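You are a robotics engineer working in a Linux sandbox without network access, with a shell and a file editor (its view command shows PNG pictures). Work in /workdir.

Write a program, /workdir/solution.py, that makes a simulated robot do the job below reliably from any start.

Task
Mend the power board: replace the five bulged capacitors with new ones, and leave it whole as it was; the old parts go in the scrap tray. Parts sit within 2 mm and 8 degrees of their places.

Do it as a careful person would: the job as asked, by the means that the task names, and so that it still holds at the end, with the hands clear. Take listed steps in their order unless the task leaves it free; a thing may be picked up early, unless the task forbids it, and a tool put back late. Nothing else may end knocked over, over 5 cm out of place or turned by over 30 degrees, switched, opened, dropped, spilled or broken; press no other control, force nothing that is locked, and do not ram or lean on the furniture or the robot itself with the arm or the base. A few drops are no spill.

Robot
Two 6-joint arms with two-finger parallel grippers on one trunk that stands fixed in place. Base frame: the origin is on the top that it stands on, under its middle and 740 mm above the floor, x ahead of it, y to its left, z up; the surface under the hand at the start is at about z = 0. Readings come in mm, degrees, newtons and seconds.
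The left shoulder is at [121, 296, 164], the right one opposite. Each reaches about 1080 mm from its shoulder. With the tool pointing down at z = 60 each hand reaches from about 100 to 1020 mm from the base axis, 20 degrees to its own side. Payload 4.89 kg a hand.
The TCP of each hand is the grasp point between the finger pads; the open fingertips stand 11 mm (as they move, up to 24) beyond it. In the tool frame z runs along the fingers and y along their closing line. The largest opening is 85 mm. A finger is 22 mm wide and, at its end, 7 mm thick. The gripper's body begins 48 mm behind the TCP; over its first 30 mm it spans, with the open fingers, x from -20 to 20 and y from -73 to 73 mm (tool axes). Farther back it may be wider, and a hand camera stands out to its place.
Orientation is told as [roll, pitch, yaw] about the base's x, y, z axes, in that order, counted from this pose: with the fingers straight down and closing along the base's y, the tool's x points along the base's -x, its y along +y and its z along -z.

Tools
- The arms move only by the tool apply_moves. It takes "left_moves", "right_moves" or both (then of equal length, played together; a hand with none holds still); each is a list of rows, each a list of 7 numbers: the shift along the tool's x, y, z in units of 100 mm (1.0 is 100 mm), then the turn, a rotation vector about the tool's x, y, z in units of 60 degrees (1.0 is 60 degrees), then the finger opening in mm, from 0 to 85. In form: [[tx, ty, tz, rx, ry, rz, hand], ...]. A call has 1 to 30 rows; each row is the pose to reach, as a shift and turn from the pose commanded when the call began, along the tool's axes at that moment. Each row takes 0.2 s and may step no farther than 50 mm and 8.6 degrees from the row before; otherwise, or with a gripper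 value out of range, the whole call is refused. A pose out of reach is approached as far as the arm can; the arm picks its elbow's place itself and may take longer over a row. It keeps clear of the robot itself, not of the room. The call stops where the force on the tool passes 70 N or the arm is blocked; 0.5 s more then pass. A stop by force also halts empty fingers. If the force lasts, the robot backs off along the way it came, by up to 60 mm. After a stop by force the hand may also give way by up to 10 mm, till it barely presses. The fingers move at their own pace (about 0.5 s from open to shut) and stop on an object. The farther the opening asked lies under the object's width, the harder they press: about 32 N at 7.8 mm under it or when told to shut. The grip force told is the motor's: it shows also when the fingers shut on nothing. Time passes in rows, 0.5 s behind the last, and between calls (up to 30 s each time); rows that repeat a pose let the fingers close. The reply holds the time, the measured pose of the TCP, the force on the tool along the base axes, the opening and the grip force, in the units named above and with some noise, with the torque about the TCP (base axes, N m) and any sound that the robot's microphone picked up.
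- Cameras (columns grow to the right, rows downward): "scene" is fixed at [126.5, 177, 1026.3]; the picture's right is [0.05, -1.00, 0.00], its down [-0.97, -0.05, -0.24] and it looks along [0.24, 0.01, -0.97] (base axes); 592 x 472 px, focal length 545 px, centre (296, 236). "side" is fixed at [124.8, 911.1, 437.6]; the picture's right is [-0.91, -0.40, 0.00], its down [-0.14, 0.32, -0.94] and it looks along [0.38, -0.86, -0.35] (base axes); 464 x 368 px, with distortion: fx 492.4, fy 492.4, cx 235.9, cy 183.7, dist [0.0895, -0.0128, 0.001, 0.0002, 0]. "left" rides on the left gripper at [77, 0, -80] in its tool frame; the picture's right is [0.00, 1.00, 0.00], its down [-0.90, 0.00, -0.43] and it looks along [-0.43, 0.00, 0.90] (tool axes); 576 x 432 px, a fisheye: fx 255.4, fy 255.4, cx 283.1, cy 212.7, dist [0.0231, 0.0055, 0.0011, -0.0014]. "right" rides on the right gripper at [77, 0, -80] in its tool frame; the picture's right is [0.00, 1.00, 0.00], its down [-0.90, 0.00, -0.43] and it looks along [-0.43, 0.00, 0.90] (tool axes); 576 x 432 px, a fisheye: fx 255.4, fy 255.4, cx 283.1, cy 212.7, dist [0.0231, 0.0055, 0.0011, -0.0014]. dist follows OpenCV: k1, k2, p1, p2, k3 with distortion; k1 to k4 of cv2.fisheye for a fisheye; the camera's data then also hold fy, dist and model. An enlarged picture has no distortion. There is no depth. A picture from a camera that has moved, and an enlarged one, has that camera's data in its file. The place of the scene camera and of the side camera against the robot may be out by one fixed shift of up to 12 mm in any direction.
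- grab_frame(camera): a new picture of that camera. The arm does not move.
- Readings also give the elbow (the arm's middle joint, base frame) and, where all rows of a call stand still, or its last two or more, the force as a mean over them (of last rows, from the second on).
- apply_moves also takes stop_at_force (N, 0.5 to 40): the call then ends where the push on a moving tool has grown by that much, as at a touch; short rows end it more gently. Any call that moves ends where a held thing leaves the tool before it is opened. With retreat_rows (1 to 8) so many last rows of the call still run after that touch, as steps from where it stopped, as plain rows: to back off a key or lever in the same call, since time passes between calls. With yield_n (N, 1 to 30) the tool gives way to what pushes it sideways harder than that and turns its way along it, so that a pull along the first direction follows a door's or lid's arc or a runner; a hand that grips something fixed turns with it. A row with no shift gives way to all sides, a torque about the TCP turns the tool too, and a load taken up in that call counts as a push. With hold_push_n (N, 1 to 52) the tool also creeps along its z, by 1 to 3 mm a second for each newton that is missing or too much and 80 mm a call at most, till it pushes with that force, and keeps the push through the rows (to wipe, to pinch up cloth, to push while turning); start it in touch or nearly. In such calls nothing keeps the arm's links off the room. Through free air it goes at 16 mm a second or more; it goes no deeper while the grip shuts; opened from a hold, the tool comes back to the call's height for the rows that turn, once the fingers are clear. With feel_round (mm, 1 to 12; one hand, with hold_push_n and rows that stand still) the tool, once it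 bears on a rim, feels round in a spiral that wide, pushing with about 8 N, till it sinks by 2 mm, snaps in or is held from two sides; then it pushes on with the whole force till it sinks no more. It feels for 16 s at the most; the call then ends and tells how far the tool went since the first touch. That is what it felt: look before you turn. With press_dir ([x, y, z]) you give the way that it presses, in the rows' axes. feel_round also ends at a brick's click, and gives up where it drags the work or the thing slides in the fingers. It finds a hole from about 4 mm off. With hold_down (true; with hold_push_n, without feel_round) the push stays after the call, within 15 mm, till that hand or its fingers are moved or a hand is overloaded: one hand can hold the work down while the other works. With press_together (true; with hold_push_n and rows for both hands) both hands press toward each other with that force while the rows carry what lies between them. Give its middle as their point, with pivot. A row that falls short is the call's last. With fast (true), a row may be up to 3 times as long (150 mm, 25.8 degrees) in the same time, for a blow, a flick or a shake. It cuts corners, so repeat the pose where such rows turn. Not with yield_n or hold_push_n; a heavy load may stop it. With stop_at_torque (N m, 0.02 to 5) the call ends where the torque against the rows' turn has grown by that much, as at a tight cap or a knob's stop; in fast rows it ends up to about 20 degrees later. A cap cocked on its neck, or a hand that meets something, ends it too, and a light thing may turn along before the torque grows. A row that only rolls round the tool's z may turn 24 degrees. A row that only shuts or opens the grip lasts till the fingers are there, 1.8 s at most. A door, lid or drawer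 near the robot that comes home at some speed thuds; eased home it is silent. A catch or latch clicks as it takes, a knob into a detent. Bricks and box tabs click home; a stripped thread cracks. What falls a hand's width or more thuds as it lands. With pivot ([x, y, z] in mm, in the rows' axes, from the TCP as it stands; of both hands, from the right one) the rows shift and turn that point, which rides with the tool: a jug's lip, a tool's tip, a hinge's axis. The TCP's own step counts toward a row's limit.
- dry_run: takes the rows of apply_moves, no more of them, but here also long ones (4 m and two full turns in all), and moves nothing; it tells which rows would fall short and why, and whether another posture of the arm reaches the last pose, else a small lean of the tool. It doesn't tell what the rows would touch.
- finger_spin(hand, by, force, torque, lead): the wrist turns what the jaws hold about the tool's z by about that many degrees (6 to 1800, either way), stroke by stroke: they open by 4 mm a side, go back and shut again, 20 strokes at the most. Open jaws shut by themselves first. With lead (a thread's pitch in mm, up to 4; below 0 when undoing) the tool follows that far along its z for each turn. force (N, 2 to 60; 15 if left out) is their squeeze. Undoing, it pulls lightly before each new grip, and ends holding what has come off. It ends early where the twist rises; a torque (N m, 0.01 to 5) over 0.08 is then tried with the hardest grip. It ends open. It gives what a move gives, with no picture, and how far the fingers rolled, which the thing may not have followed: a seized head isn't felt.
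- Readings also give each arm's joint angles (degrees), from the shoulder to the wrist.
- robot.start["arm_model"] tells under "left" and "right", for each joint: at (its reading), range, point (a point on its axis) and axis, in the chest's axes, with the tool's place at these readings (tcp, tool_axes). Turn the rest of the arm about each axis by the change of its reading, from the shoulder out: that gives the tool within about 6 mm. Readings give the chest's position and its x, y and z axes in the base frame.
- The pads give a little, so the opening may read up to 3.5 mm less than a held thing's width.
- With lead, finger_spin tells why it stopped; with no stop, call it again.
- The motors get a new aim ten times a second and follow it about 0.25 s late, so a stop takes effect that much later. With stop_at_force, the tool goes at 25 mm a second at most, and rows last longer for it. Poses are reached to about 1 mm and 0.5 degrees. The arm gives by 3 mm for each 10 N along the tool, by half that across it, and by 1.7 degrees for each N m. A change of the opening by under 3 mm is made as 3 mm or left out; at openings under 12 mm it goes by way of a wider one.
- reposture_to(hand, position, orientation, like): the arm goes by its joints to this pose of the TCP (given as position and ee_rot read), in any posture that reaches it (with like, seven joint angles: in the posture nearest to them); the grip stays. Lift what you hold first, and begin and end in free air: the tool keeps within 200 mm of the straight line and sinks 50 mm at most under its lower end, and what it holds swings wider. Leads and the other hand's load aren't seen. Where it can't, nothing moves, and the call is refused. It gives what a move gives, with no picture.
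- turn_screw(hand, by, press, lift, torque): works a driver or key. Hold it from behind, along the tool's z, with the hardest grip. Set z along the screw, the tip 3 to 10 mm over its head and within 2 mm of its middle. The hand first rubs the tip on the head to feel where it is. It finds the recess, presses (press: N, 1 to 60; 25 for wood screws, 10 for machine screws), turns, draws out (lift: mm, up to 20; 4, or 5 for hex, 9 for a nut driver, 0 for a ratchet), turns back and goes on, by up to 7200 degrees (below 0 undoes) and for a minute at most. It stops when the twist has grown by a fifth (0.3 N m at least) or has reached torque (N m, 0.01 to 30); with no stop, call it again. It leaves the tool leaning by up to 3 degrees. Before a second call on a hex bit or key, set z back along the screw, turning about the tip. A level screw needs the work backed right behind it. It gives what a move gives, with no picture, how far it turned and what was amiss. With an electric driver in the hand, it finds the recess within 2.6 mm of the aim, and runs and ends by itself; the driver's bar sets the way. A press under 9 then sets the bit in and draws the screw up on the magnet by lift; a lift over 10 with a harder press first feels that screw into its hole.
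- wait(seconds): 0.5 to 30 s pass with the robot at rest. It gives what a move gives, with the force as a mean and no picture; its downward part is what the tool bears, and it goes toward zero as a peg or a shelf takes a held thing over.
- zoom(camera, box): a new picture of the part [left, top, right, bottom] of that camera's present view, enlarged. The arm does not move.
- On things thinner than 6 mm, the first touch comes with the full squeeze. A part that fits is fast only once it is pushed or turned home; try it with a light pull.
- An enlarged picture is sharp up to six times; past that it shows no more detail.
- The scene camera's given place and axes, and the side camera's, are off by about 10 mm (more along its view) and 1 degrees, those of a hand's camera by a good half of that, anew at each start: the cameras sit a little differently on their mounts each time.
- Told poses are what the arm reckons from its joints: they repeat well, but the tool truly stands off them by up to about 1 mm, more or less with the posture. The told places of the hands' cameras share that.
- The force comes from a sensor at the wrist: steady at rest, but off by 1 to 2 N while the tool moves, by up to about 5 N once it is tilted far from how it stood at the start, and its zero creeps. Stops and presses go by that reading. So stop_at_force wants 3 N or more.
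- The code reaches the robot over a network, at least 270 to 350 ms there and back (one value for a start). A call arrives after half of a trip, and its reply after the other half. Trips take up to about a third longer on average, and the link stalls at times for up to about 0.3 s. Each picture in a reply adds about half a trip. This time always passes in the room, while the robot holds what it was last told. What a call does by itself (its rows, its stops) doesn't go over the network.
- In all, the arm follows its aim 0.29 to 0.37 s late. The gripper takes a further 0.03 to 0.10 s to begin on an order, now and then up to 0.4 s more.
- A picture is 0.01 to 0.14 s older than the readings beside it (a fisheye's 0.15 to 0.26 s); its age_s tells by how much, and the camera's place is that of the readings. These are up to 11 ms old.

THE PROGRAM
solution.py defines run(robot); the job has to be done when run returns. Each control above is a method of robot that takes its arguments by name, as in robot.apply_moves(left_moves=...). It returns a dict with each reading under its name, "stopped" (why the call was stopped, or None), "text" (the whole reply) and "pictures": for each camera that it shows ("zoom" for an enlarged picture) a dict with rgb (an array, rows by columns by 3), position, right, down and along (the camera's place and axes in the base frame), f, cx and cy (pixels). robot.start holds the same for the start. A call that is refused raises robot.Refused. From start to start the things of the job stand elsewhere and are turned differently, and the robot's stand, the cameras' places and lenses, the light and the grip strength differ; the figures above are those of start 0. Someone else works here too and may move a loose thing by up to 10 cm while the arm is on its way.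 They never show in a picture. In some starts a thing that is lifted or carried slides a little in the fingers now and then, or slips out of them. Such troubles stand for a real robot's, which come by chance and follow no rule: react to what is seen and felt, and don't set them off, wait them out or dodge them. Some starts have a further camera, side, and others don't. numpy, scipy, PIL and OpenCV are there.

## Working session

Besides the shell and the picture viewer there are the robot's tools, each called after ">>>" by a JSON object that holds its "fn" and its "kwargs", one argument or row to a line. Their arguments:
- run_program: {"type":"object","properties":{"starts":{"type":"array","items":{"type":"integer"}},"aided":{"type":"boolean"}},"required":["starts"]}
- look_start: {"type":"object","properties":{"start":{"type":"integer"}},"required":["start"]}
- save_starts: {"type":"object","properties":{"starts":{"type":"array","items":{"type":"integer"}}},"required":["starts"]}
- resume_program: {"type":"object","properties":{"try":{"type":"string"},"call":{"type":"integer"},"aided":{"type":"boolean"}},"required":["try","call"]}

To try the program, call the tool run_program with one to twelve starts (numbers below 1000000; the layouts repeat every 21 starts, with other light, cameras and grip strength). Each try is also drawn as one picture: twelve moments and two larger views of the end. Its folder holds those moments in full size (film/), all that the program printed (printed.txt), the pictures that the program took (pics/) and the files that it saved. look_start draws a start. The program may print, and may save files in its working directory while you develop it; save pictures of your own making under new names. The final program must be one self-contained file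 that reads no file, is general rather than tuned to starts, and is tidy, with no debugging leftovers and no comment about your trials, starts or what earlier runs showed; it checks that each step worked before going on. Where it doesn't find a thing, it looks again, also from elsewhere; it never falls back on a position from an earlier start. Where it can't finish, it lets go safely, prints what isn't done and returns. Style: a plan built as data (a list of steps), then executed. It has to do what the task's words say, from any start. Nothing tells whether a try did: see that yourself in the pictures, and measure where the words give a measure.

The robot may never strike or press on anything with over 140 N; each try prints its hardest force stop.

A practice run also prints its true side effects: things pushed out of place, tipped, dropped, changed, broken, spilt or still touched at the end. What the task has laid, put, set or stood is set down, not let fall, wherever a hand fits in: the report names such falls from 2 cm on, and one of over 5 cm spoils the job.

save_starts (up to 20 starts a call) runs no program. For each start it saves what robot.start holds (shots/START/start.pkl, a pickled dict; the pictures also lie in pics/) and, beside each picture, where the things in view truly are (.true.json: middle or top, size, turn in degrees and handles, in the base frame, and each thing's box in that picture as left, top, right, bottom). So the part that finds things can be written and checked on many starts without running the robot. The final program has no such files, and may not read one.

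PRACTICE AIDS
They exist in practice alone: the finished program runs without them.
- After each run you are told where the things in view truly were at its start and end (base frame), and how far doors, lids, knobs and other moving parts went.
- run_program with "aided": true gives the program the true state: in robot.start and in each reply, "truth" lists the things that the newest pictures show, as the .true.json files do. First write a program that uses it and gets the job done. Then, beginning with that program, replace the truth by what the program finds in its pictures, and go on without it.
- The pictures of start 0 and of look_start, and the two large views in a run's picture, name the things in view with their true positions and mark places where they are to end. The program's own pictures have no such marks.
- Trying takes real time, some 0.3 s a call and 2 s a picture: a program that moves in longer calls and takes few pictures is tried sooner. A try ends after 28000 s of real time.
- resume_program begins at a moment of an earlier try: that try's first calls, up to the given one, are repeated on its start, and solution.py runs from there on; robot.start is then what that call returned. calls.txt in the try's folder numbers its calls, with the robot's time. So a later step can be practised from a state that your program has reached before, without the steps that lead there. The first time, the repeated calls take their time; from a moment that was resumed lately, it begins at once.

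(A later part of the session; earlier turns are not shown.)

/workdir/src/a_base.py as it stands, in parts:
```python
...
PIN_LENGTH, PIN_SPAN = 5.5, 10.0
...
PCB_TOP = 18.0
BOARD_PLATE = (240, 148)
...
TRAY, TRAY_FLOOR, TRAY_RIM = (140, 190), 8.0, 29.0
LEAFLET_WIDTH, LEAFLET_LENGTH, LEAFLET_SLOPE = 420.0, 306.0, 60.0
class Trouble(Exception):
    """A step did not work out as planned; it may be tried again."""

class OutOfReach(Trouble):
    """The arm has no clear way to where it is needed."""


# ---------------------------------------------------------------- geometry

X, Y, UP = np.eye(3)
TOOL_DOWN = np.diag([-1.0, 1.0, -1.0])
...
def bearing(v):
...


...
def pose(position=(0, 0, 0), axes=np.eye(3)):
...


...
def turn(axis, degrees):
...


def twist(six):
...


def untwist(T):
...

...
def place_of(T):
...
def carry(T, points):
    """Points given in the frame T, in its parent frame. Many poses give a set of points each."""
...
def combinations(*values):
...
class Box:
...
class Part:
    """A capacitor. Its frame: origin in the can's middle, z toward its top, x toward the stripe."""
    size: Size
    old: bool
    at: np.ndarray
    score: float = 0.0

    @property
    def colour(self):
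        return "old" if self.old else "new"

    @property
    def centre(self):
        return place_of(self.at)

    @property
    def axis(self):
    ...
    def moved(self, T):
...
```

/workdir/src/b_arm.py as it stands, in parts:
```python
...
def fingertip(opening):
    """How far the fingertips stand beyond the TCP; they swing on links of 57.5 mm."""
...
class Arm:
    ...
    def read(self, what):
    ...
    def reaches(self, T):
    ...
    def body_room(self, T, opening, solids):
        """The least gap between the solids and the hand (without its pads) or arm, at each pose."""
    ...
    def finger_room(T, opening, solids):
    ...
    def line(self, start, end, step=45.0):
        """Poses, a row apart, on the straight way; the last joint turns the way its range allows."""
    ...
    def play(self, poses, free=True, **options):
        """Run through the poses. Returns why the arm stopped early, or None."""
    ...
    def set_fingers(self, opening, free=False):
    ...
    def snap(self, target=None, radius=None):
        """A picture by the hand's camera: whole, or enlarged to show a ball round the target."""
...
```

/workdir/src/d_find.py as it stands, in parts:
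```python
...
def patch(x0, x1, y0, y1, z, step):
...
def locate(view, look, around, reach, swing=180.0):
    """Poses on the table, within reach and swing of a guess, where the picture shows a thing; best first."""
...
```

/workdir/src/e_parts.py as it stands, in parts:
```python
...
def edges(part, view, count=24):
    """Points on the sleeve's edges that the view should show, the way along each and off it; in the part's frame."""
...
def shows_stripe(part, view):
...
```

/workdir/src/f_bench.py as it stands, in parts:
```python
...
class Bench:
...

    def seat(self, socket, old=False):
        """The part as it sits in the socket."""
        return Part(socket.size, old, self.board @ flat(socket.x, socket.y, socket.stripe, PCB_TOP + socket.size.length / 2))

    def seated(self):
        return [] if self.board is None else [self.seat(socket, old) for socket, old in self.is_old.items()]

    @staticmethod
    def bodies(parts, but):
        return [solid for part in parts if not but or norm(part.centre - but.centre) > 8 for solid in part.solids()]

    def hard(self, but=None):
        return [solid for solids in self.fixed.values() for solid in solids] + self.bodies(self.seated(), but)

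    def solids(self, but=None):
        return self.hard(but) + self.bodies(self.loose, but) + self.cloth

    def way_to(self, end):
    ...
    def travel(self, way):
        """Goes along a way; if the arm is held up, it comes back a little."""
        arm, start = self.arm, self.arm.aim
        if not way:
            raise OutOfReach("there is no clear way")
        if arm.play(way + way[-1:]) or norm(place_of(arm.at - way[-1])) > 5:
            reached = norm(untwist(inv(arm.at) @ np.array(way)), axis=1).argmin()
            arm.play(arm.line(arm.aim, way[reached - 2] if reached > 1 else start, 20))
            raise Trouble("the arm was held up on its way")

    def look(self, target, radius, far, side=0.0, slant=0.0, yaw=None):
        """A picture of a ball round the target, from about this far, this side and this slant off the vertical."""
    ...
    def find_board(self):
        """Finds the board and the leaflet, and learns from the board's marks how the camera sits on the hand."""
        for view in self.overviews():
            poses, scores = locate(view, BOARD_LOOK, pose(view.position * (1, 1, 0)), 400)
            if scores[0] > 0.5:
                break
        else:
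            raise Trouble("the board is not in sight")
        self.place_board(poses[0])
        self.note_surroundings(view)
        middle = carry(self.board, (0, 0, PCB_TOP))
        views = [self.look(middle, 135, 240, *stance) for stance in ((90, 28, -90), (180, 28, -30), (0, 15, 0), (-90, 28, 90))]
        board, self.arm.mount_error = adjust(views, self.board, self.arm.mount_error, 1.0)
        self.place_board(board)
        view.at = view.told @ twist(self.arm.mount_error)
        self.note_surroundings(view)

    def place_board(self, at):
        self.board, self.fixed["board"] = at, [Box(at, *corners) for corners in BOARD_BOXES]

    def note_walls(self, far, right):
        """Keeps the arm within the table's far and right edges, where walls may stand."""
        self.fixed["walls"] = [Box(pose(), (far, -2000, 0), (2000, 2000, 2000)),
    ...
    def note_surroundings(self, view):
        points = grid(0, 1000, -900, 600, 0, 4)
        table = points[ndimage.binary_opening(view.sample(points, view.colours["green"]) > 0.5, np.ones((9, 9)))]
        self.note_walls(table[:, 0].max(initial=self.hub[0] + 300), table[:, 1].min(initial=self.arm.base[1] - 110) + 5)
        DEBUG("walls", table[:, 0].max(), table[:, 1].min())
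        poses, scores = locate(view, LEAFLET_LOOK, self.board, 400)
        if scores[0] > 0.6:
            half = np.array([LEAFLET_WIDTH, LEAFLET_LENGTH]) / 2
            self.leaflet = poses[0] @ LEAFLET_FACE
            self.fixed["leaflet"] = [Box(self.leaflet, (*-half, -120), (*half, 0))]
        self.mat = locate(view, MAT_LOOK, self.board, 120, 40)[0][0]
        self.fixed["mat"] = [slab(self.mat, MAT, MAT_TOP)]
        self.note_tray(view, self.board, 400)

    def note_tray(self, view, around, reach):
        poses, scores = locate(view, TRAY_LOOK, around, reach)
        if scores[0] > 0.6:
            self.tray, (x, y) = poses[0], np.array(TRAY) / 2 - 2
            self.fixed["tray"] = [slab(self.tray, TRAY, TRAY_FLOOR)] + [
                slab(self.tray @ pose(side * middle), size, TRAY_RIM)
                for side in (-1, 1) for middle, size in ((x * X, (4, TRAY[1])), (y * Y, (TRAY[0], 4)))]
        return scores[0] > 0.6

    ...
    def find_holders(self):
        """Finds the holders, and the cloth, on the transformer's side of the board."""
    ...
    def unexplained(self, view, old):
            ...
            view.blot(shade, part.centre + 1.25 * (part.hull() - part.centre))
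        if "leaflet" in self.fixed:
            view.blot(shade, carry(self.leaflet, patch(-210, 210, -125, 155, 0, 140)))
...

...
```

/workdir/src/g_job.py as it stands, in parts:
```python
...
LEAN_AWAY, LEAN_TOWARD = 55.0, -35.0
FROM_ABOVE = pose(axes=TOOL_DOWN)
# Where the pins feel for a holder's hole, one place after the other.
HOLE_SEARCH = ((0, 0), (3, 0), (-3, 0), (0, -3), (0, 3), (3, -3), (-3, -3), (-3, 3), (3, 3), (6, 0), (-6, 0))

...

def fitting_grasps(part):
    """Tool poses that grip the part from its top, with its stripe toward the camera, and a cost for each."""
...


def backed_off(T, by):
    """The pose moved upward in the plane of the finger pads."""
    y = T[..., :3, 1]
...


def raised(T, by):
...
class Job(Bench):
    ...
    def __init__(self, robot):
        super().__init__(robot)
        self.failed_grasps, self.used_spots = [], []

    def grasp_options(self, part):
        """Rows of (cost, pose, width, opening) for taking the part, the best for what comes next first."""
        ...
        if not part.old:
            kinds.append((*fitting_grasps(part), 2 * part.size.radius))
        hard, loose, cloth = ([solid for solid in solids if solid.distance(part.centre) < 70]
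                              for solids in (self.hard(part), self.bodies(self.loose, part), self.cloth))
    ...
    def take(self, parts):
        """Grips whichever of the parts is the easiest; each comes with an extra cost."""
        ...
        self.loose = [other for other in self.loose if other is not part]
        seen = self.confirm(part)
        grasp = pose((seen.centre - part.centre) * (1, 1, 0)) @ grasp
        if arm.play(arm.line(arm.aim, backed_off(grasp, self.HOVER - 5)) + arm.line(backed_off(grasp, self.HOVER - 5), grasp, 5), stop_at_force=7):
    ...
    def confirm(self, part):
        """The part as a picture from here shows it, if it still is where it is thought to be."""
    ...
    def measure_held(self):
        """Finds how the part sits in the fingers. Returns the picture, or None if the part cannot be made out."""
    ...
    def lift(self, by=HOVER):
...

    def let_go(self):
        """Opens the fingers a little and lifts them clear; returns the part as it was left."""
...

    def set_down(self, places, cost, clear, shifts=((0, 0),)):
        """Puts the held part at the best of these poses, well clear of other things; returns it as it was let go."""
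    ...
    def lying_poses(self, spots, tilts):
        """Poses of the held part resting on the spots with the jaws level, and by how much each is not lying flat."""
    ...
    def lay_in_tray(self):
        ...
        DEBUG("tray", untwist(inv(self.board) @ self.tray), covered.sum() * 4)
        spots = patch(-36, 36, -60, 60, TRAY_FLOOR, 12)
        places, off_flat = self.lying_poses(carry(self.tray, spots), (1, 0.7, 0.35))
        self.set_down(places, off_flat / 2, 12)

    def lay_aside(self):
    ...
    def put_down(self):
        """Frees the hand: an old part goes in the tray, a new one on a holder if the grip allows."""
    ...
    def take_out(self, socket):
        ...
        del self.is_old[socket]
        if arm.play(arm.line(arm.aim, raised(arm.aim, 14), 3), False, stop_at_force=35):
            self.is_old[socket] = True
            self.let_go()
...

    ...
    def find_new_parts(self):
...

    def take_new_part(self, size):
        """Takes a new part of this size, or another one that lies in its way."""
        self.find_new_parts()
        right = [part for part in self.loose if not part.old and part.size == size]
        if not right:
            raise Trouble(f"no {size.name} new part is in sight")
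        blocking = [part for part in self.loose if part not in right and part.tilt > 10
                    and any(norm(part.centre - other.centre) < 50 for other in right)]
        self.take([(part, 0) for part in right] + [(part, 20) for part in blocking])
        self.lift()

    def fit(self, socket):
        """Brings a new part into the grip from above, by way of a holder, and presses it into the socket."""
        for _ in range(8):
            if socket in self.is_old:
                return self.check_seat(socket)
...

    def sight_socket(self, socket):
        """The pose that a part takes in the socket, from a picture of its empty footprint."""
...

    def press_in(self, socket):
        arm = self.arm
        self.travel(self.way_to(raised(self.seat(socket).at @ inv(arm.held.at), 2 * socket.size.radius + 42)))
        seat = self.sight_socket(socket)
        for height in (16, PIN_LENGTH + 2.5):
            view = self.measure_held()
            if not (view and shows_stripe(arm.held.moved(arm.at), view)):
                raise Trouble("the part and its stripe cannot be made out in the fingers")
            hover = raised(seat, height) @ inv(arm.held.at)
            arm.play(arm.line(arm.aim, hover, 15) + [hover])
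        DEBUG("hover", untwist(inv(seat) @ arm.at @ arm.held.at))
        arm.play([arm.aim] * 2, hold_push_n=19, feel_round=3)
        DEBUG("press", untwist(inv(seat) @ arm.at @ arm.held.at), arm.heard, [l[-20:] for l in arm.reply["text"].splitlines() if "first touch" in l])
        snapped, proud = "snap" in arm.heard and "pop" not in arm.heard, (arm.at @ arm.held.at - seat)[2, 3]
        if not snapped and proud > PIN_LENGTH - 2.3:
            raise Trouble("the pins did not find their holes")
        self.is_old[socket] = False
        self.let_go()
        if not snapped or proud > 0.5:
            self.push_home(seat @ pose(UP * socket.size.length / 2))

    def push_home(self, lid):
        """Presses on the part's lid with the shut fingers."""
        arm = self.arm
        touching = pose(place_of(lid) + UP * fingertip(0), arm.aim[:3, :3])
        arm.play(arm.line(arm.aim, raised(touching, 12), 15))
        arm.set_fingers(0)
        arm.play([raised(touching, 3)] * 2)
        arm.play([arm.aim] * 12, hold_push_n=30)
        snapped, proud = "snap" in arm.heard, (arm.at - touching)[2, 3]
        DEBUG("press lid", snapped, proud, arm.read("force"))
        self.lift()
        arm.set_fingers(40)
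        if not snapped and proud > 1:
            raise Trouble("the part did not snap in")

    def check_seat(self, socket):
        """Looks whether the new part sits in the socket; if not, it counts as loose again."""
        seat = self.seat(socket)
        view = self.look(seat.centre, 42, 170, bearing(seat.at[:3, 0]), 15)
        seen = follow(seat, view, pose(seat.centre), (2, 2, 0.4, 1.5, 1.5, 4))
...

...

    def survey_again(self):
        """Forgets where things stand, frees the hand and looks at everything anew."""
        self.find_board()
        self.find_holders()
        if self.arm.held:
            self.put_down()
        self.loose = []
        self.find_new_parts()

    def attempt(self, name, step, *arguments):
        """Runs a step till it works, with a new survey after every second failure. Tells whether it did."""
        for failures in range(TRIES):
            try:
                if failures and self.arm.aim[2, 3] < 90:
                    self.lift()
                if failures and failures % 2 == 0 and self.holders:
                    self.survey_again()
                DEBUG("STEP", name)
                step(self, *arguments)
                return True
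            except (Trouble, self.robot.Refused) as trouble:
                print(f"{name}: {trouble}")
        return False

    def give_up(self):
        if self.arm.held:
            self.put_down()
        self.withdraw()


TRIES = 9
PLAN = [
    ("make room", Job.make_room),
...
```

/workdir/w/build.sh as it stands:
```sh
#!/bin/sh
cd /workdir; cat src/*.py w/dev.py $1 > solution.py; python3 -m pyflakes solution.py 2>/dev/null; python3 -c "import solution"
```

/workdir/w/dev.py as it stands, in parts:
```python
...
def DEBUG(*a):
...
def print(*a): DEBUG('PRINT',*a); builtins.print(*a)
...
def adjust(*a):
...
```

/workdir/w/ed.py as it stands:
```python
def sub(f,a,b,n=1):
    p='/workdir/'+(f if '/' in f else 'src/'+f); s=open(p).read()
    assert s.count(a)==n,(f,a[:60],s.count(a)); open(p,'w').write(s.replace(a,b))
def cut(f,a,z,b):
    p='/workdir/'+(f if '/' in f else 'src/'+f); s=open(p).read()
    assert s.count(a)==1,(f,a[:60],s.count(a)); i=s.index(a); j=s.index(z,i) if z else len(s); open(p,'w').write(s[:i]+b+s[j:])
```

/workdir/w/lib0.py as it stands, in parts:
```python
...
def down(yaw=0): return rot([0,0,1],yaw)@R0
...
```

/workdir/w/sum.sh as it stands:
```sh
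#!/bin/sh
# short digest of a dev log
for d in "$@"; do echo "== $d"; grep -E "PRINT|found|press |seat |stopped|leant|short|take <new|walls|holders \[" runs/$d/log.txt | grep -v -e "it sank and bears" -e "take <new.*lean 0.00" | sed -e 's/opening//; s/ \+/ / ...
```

```bash
cd /workdir/w; cat > e1.py <<'E'
from ed import *
sub('a_base.py','''class OutOfReach(Trouble):
    """The arm has no clear way to where it is needed."""
''','''class OutOfReach(Trouble):
    """The arm has no clear way to where it is needed."""


class Obstructed(Trouble):
    """Something stands where nothing was thought to be."""
''')
sub('a_base.py','''    score: float = 0.0

''','''    score: float = 0.0
    stuck: bool = False

''')
sub('f_bench.py','raise Trouble("the arm was held up on its way")','raise Obstructed("the arm was held up on its way")')
cut('f_bench.py','        self.place_board(poses[0])\n','    def place_board','''        self.place_board(poses[0])
        self.note_surroundings(view)
        self.note_leaflet(view, self.board, 400)
        facing = self.look(place_of(self.leaflet), 600, 380, bearing(self.leaflet[:3, 2]), 40)
        self.note_leaflet(facing, self.board, 400)
        middle = carry(self.board, (0, 0, PCB_TOP))
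        views = [self.look(middle, 135, 240, *stance) for stance in ((90, 28, -90), (180, 28, -30), (0, 15, 0), (-90, 28, 90))]
        board, self.arm.mount_error = adjust(views, self.board, self.arm.mount_error, 1.0)
        self.place_board(board)
        view.at, facing.at = (wide.told @ twist(self.arm.mount_error) for wide in (view, facing))
        self.note_surroundings(view)
        self.note_leaflet(facing, self.leaflet @ inv(LEAFLET_FACE), 40)

''')
cut('f_bench.py','        poses, scores = locate(view, LEAFLET_LOOK, self.board, 400)\n','        self.mat = locate','')
sub('f_bench.py','''    def note_tray(self''','''    def note_leaflet(self, view, around, reach):
        """Notes where the leaflet stands; if that is in doubt, it is given a wider berth."""
        poses, scores = locate(view, LEAFLET_LOOK, around, reach, reach / 2.2)
        half = np.array([LEAFLET_WIDTH + 200 * (scores[0] < 0.7), LEAFLET_LENGTH]) / 2
        DEBUG("leaflet", carry(poses[0], (0, 96.5, 0)), bearing(poses[0][:3, 0]), scores[0])
        self.leaflet = poses[0] @ LEAFLET_FACE
        self.fixed["leaflet"] = [Box(self.leaflet, (*-half, -120), (*half, 0))] if scores[0] > 0.45 else []

    def note_tray(self''')
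sub('f_bench.py','''        if "leaflet" in self.fixed:''','''        if self.fixed["leaflet"]:''')
sub('f_bench.py','''    @staticmethod
    def blobs(''','''    def on_board(self, part):
        return np.all(abs(carry(inv(self.board), part.centre)[:2]) < np.array(BOARD_PLATE) / 2)

    @staticmethod
    def blobs(''')

cut('g_job.py','def fitting_grasps(part):','def backed_off','''def top_grasps(part, rolls):
    """Tool poses that grip the part from its top, its stripe by these angles off the camera, and a cost for each."""
    depth, roll = combinations((20, 17, 14), rolls)
    height = part.size.length / 2 - depth + fingertip(2 * part.size.radius)
    return part.at @ turn(UP, 180 + roll) @ pose(height[:, None] * UP) @ FROM_ABOVE, (20 - depth) / 1.5 + abs(roll) / 4


''')
sub('g_job.py','''            kinds.append((*fitting_grasps(part), 2 * part.size.radius))
''','''            kinds.append((*top_grasps(part, (0, -12, 12, -24, 24)), 2 * part.size.radius))
        if part.stuck:
            kinds = [(*top_grasps(part, (-90, 90)), 2 * part.size.radius)]
''')
sub('g_job.py','''        self.failed_grasps, self.used_spots = [], []
''','''        self.failed_grasps, self.used_spots = [], []
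        self.unloaded = 0.0     # the upward force read with the empty hand over the last part that it took
''')
sub('g_job.py','''        seen = self.confirm(part)
        grasp =''','''        seen, self.unloaded = self.confirm(part), arm.read("force")[2]
        grasp =''')
sub('g_job.py','''    def let_go(self):''','''    def draw_up(self, most):
        """Draws the gripped part up with at most this force, and tells whether it came; if not, it is let back down."""
        arm, start = self.arm, self.arm.aim
        way = arm.line(start, raised(start, 14), 2)
        stuck = arm.play(way + 3 * way[-1:], False, stop_at_force=most) or arm.read("force")[2] < self.unloaded - 5
        DEBUG("draw", bool(stuck), arm.read("force")[2] - self.unloaded)
        if stuck:
            arm.play(arm.line(arm.aim, start, 2), False)
        return not stuck

    def work_loose(self):
        """Takes a part that sticks fast anew, along the line of its pins, and rocks it slowly over its foot's edges."""
        arm, part = self.arm, self.let_go()
        self.take([(replace(part, stuck=True), 0)])
        start, solids, arm.held.stuck = arm.aim, self.hard(part), False
        for side in (1, -1):
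            edge = part.at @ pose((side * part.size.radius, 0, -part.size.length / 2))
            way = edge @ turn(Y, side * np.arange(34)) @ inv(edge) @ start
            room = np.minimum(arm.body_room(way, arm.grip_width, solids), arm.finger_room(way, arm.grip_width, solids))
            way = way[np.logical_and.accumulate(arm.reaches(way) & (room > 0.5))]
            arm.play(way, False)
            if self.draw_up(10):
                return
            arm.play(way[::-1], False)
        self.let_go()
        raise Trouble("the part sticks fast")

    def let_go(self):''')
sub('g_job.py','''        spots = patch(-36, 36, -60, 60, TRAY_FLOOR, 12)
        places, off_flat = self.lying_poses(carry(self.tray, spots), (1, 0.7, 0.35))
        self.set_down(places, off_flat / 2, 12)
''','''        spots = np.vstack([patch(-36, 36, -60, 60, TRAY_FLOOR, 12), patch(-12, 12, -36, 36, TRAY_FLOOR + 20, 12)])
        places, off_flat = self.lying_poses(carry(self.tray, spots), (1, 0.7, 0.35))
        off_middle = place_of(places) - carry(self.tray, (0, 0, TRAY_FLOOR))      # the corners are filled first
        self.set_down(places, off_flat / 2 - norm(off_middle[:, :2], axis=1) / 4 + 2.5 * off_middle[:, 2], 12)
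''')
sub('g_job.py','''        if arm.play(arm.line(arm.aim, raised(arm.aim, 14), 3), False, stop_at_force=35):
''','''        if not self.draw_up(35):
''')
cut('g_job.py','    def take_new_part(self, size):','    def fit(self','''    def take_new_part(self, size):
        """Takes a new part of this size, or first one that lies on the board or in its way."""
        self.find_new_parts()
        right = [part for part in self.loose if not part.old and part.size == size]
        if not right:
            raise Trouble(f"no {size.name} new part is in sight")
        blocking = [part for part in self.loose if part not in right and part.tilt > 10
                    and any(norm(part.centre - other.centre) < 50 for other in right)]
        self.take([(part, 0) for part in right] + [(part, 20) for part in blocking]
                  + [(part, -100) for part in self.loose if self.on_board(part)])
        if not self.draw_up(11):
            self.work_loose()
        self.lift(18)

''')
cut('g_job.py','    def press_in(self, socket):','    def check_seat','''    def press_in(self, socket):
        arm = self.arm
        self.travel(self.way_to(raised(self.seat(socket).at @ inv(arm.held.at), 2 * socket.size.radius + 42)))
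        seat = self.sight_socket(socket)
        for height in (16, PIN_LENGTH + 2.5):
            view = self.measure_held()
            if not (view and shows_stripe(arm.held.moved(arm.at), view)):
                raise Trouble("the part and its stripe cannot be made out in the fingers")
            hover = raised(seat, height) @ inv(arm.held.at)
            if arm.play(arm.line(arm.aim, hover, 5) + [hover], stop_at_force=6):
                raise Obstructed("something lies beside the socket")
        DEBUG("hover", untwist(inv(seat) @ arm.at @ arm.held.at))
        seated, self.snapped = seat @ inv(arm.held.at), False
        if self.push(seated, 12) > PINS_ENTERED and self.push(seated, 12, feel_round=3) > PINS_ENTERED:
            raise Trouble("the pins did not find their holes")
        if not self.snapped:
            self.push(seated, 19)
        self.let_go()
        self.push_home(seat @ pose(UP * socket.size.length / 2))
        self.is_old[socket] = False

    def push(self, goal, force, **options):
        """Pushes down with this force, and listens for the snap. Returns how far the hand stays above the goal."""
        arm = self.arm
        arm.play([arm.aim] * (2 if options else 12), hold_push_n=force, **options)
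        self.snapped = (self.snapped or "snap" in arm.heard) and "pop" not in arm.heard
        DEBUG("press", force, options, untwist(inv(goal) @ arm.at), arm.heard, arm.read("force"), [l[-20:] for l in arm.reply["text"].splitlines() if "first touch" in l])
        return (arm.at - goal)[2, 3]

    def push_home(self, lid):
        """Presses on the part's lid with the shut fingers."""
        arm = self.arm
        touching = pose(place_of(lid) + UP * fingertip(0), arm.aim[:3, :3])
        arm.play(arm.line(arm.aim, raised(touching, 12), 15))
        arm.set_fingers(0)
        arm.play([raised(touching, 4)] * 2)
        proud = self.push(touching, 30)
        self.lift()
        arm.set_fingers(40)
        if proud > (1.8 if self.snapped else 0.8):
            raise Trouble("the part did not snap in")

''')
sub('g_job.py','''        self.unloaded = 0.0 ''','''        self.snapped = False    # whether the part being fitted was heard to snap in
        self.unloaded = 0.0 ''')
sub('g_job.py','''FROM_ABOVE = pose(axes=TOOL_DOWN)
''','''FROM_ABOVE = pose(axes=TOOL_DOWN)
PINS_ENTERED = PIN_LENGTH - 2.2     # a part that stands less high over its seat has its pins in the holes
''')
E
python3 e1.py; cd ..; sed -i 's/PRINT|found|/PRINT|leaflet|draw True|found|/' w/sum.sh; sh w/build.sh
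```

```text
(no output)
```

```bash
cd /workdir; grep -H -E "slipped|thud" runs/01[0-9]_*/log.txt runs/020_*/log.txt | grep -v start22 | cut -c1-160
```

```text
runs/011_start17/log.txt:[  396 c242 p54] PRINT fit a new C2: the part slipped out of the fingers
runs/011_start7/log.txt:[  211 c131 p32] PRINT put the old C2 in the tray: the part slipped out of the fingers
runs/011_start7/log.txt:[  241 c152 p37] PRINT put the old C2 in the tray: the part slipped out of the fingers
runs/011_start7/log.txt:[  415 c272 p69] PRINT fit a new C1: the part slipped out of the fingers
runs/020_start26/log.txt:[  479 c278 p68]    heard: thud
runs/020_start26/log.txt:[  483 c278 p68] PRINT fit a new C3: the part slipped out of the fingers
runs/020_start26/log.txt:[  840 c493 p135]    heard: thud, thud
runs/020_start31/log.txt:[  593 c326 p80] PRINT fit a new C4: the part slipped out of the fingers
```

```bash
cd /workdir; grep -B8 -A3 "slipped" runs/011_start7/log.txt | cut -c1-150 | head -40;  grep -B4 "slipped" runs/020_start31/log.txt | cut -c1-150; sed -n '322,327p' runs/020_start31/calls.txt
```

```text
[  192 c120 p31] down [ 0.3  -0.33 -0.46] [0.5, 1.0, 0.8]
[  195 c122 p31] STEP put the old C2 in the tray
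[  195 c123 p31] take <old large [321.1  58.3  38.1] tilt 0.0 hd 28 sc 0.00> cost 3.94 opening 42.00 slant 34.96 lean 35.00 roll -0.00 refused 0
[  201 c125 p32] confirm <old large [321.3  58.5  37.9] tilt 0.3 hd 5 sc 0.92> [ 0.16  0.15 -0.16] 0.28
[  206 c127 p32] grip 29.60 30.00 26.70 [-0.6, -1.5, 1.9]
[  206 c128 p32]    heard: pop
[  208 c128 p32] pulled heard: pop [-0.1, -0.4, -0.3]
[  209 c131 p32]   stopped: stopped in row 4 (right hand): the held thing left the tool; the commanded pose is now the
[  211 c131 p32] PRINT put the old C2 in the tray: the part slipped out of the fingers
[  212 c132 p32] STEP put the old C2 in the tray
[  215 c135 p33] spots [[ 346. -216.   15.] [ 301. -195.   15.] [ 396. -194.   15.] [ 387.  -63.   15.] [ 350.   55.   15.] [ 293.   69.   15.] [ 403.
[  226 c144 p36] found <old large [357.1  38.4  32.4] tilt 89.9 hd -44 sc 0.69> [(0.69, 'l'), (0.15, 's')]
[  226 c145 p36] take <old large [357.1  38.4  33.1] tilt 89.9 hd -44 sc 0.69> cost 66.95 opening 57.50 slant 0.07 lean 90.00 roll -0.00 refused 0
[  233 c147 p37] confirm <old large [357.6  38.7  32.5] tilt 90.0 hd -44 sc 0.85> [ 0.52  0.25 -0.56] 0.17
[  238 c149 p37] grip 45.50 45.50 26.70 [0.2, 0.0, -0.4]
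[  239 c152 p37]   stopped: stopped in row 6 (right hand): the held thing left the tool; the commanded pose is now the
[  241 c152 p37] PRINT put the old C2 in the tray: the part slipped out of the fingers
[  243 c153 p37] STEP put the old C2 in the tray
[  246 c156 p38] spots [[ 348. -210.   15.] [ 397. -193.   15.] [ 400.  -79.   15.] [ 322.   -0.   15.] [ 297.  -11.   15.] [ 296.   69.   15.] [ 326.
[  256 c165 p41] found [] [(0.1, 's'), (0.01, 'l')]
--
[  393 c261 p67] held <new large [ 2.2  0.4 18.2] tilt 125.0 hd -0 sc 0.93> [0.01 0.37 0.27] 0.17 [0.93 0.93]
[  395 c263 p67]   stopped: stopped in row 8 (right hand): the force on the tool changed by as much as was asked; the 
[  397 c263 p67] down [-0.23  0.36  0.39] [-0.4, 1.3, 0.3]
[  400 c266 p68] confirm <new large [288.1 286.2  30.8] tilt 0.3 hd 24 sc 0.92> [-0.99 -0.44 -0.58] 0.14
[  400 c267 p68] take <new large [288.1 286.2  30.8] tilt 0.3 hd 24 sc 0.92> cost 4.33 opening 42.00 slant 0.26 lean 0.00 roll 0.00 refused 0
[  409 c269 p69] confirm <new large [288.2 286.5  30.7] tilt 0.5 hd 115 sc 0.92> [ 0.07  0.38 -0.2 ] 0.54
[  414 c271 p69] grip 29.10 30.00 27.20 [-0.9, 0.3, -0.6]
[  414 c272 p69]   stopped: stopped in row 3 (right hand): the held thing left the tool; the commanded pose is now the
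[  415 c272 p69] PRINT fit a new C1: the part slipped out of the fingers
[  417 c273 p69] STEP fit a new C1
[  420 c276 p70] spots [[292. 317.  15.]]
[  431 c285 p73] found <new large [290.6 325.7  22.2] tilt 100.0 hd 63 sc 0.90> <new small [325.4 351.3  14. ] tilt 91.3 hd 4 sc 0.78> <new small [259
[  582 c321 p80] confirm <new small [227.1 294.5  15. ] tilt 90.9 hd 72 sc 0.95> [0.17 0.1  0.44] 0.59
[  587 c323 p80] grip 22.00 22.00 35.60 [-0.4, 0.4, -0.2]
[  588 c325 p80] set_down <new small [354.8 235.8  26.4] tilt 0.1 hd 54 sc 0.95> cost 20.78 body 11.99 fingers 4.88 slant 55.83
[  588 c326 p80]   stopped: the held thing left the tool; the commanded pose is now the measured o
[  593 c326 p80] PRINT fit a new C4: the part slipped out of the fingers
322 585.2 s apply_moves
323 586.8 s apply_moves
324 588.5 s apply_moves
325 588.9 s dry_run
326 592.9 s apply_moves
327 594.6 s apply_moves
```

```bash
cd /workdir/w; cat > e1.py <<'E'
from ed import *
cut('g_job.py','    def survey_again(self):','    def give_up','''    def survey_again(self):
        """Frees the hand, forgets where things stand and looks at everything anew."""
        if self.arm.held:
            with suppress(Trouble):
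                self.put_down()
            self.lift()
        self.find_board()
        self.find_holders()
        if self.arm.held:
            self.put_down()
        self.loose = []
        self.find_new_parts()

    def attempt(self, name, step, *arguments):
        """Runs a step till it works, and tells whether it did. An obstruction or two failures call for a new survey."""
        doubt = 0
        for failures in range(TRIES):
            try:
                if failures and self.arm.aim[2, 3] < 90:
                    self.lift()
                if doubt >= 2 and self.holders:
                    doubt = 0
                    self.survey_again()
                DEBUG("STEP", name)
                step(self, *arguments)
                return True
            except (Trouble, self.robot.Refused) as trouble:
                print(f"{name}: {trouble}")
                doubt += 2 if isinstance(trouble, Obstructed) else 1
        return False

''')
E
python3 e1.py; cd ..; sh w/build.sh
```

```text
(no output)
```

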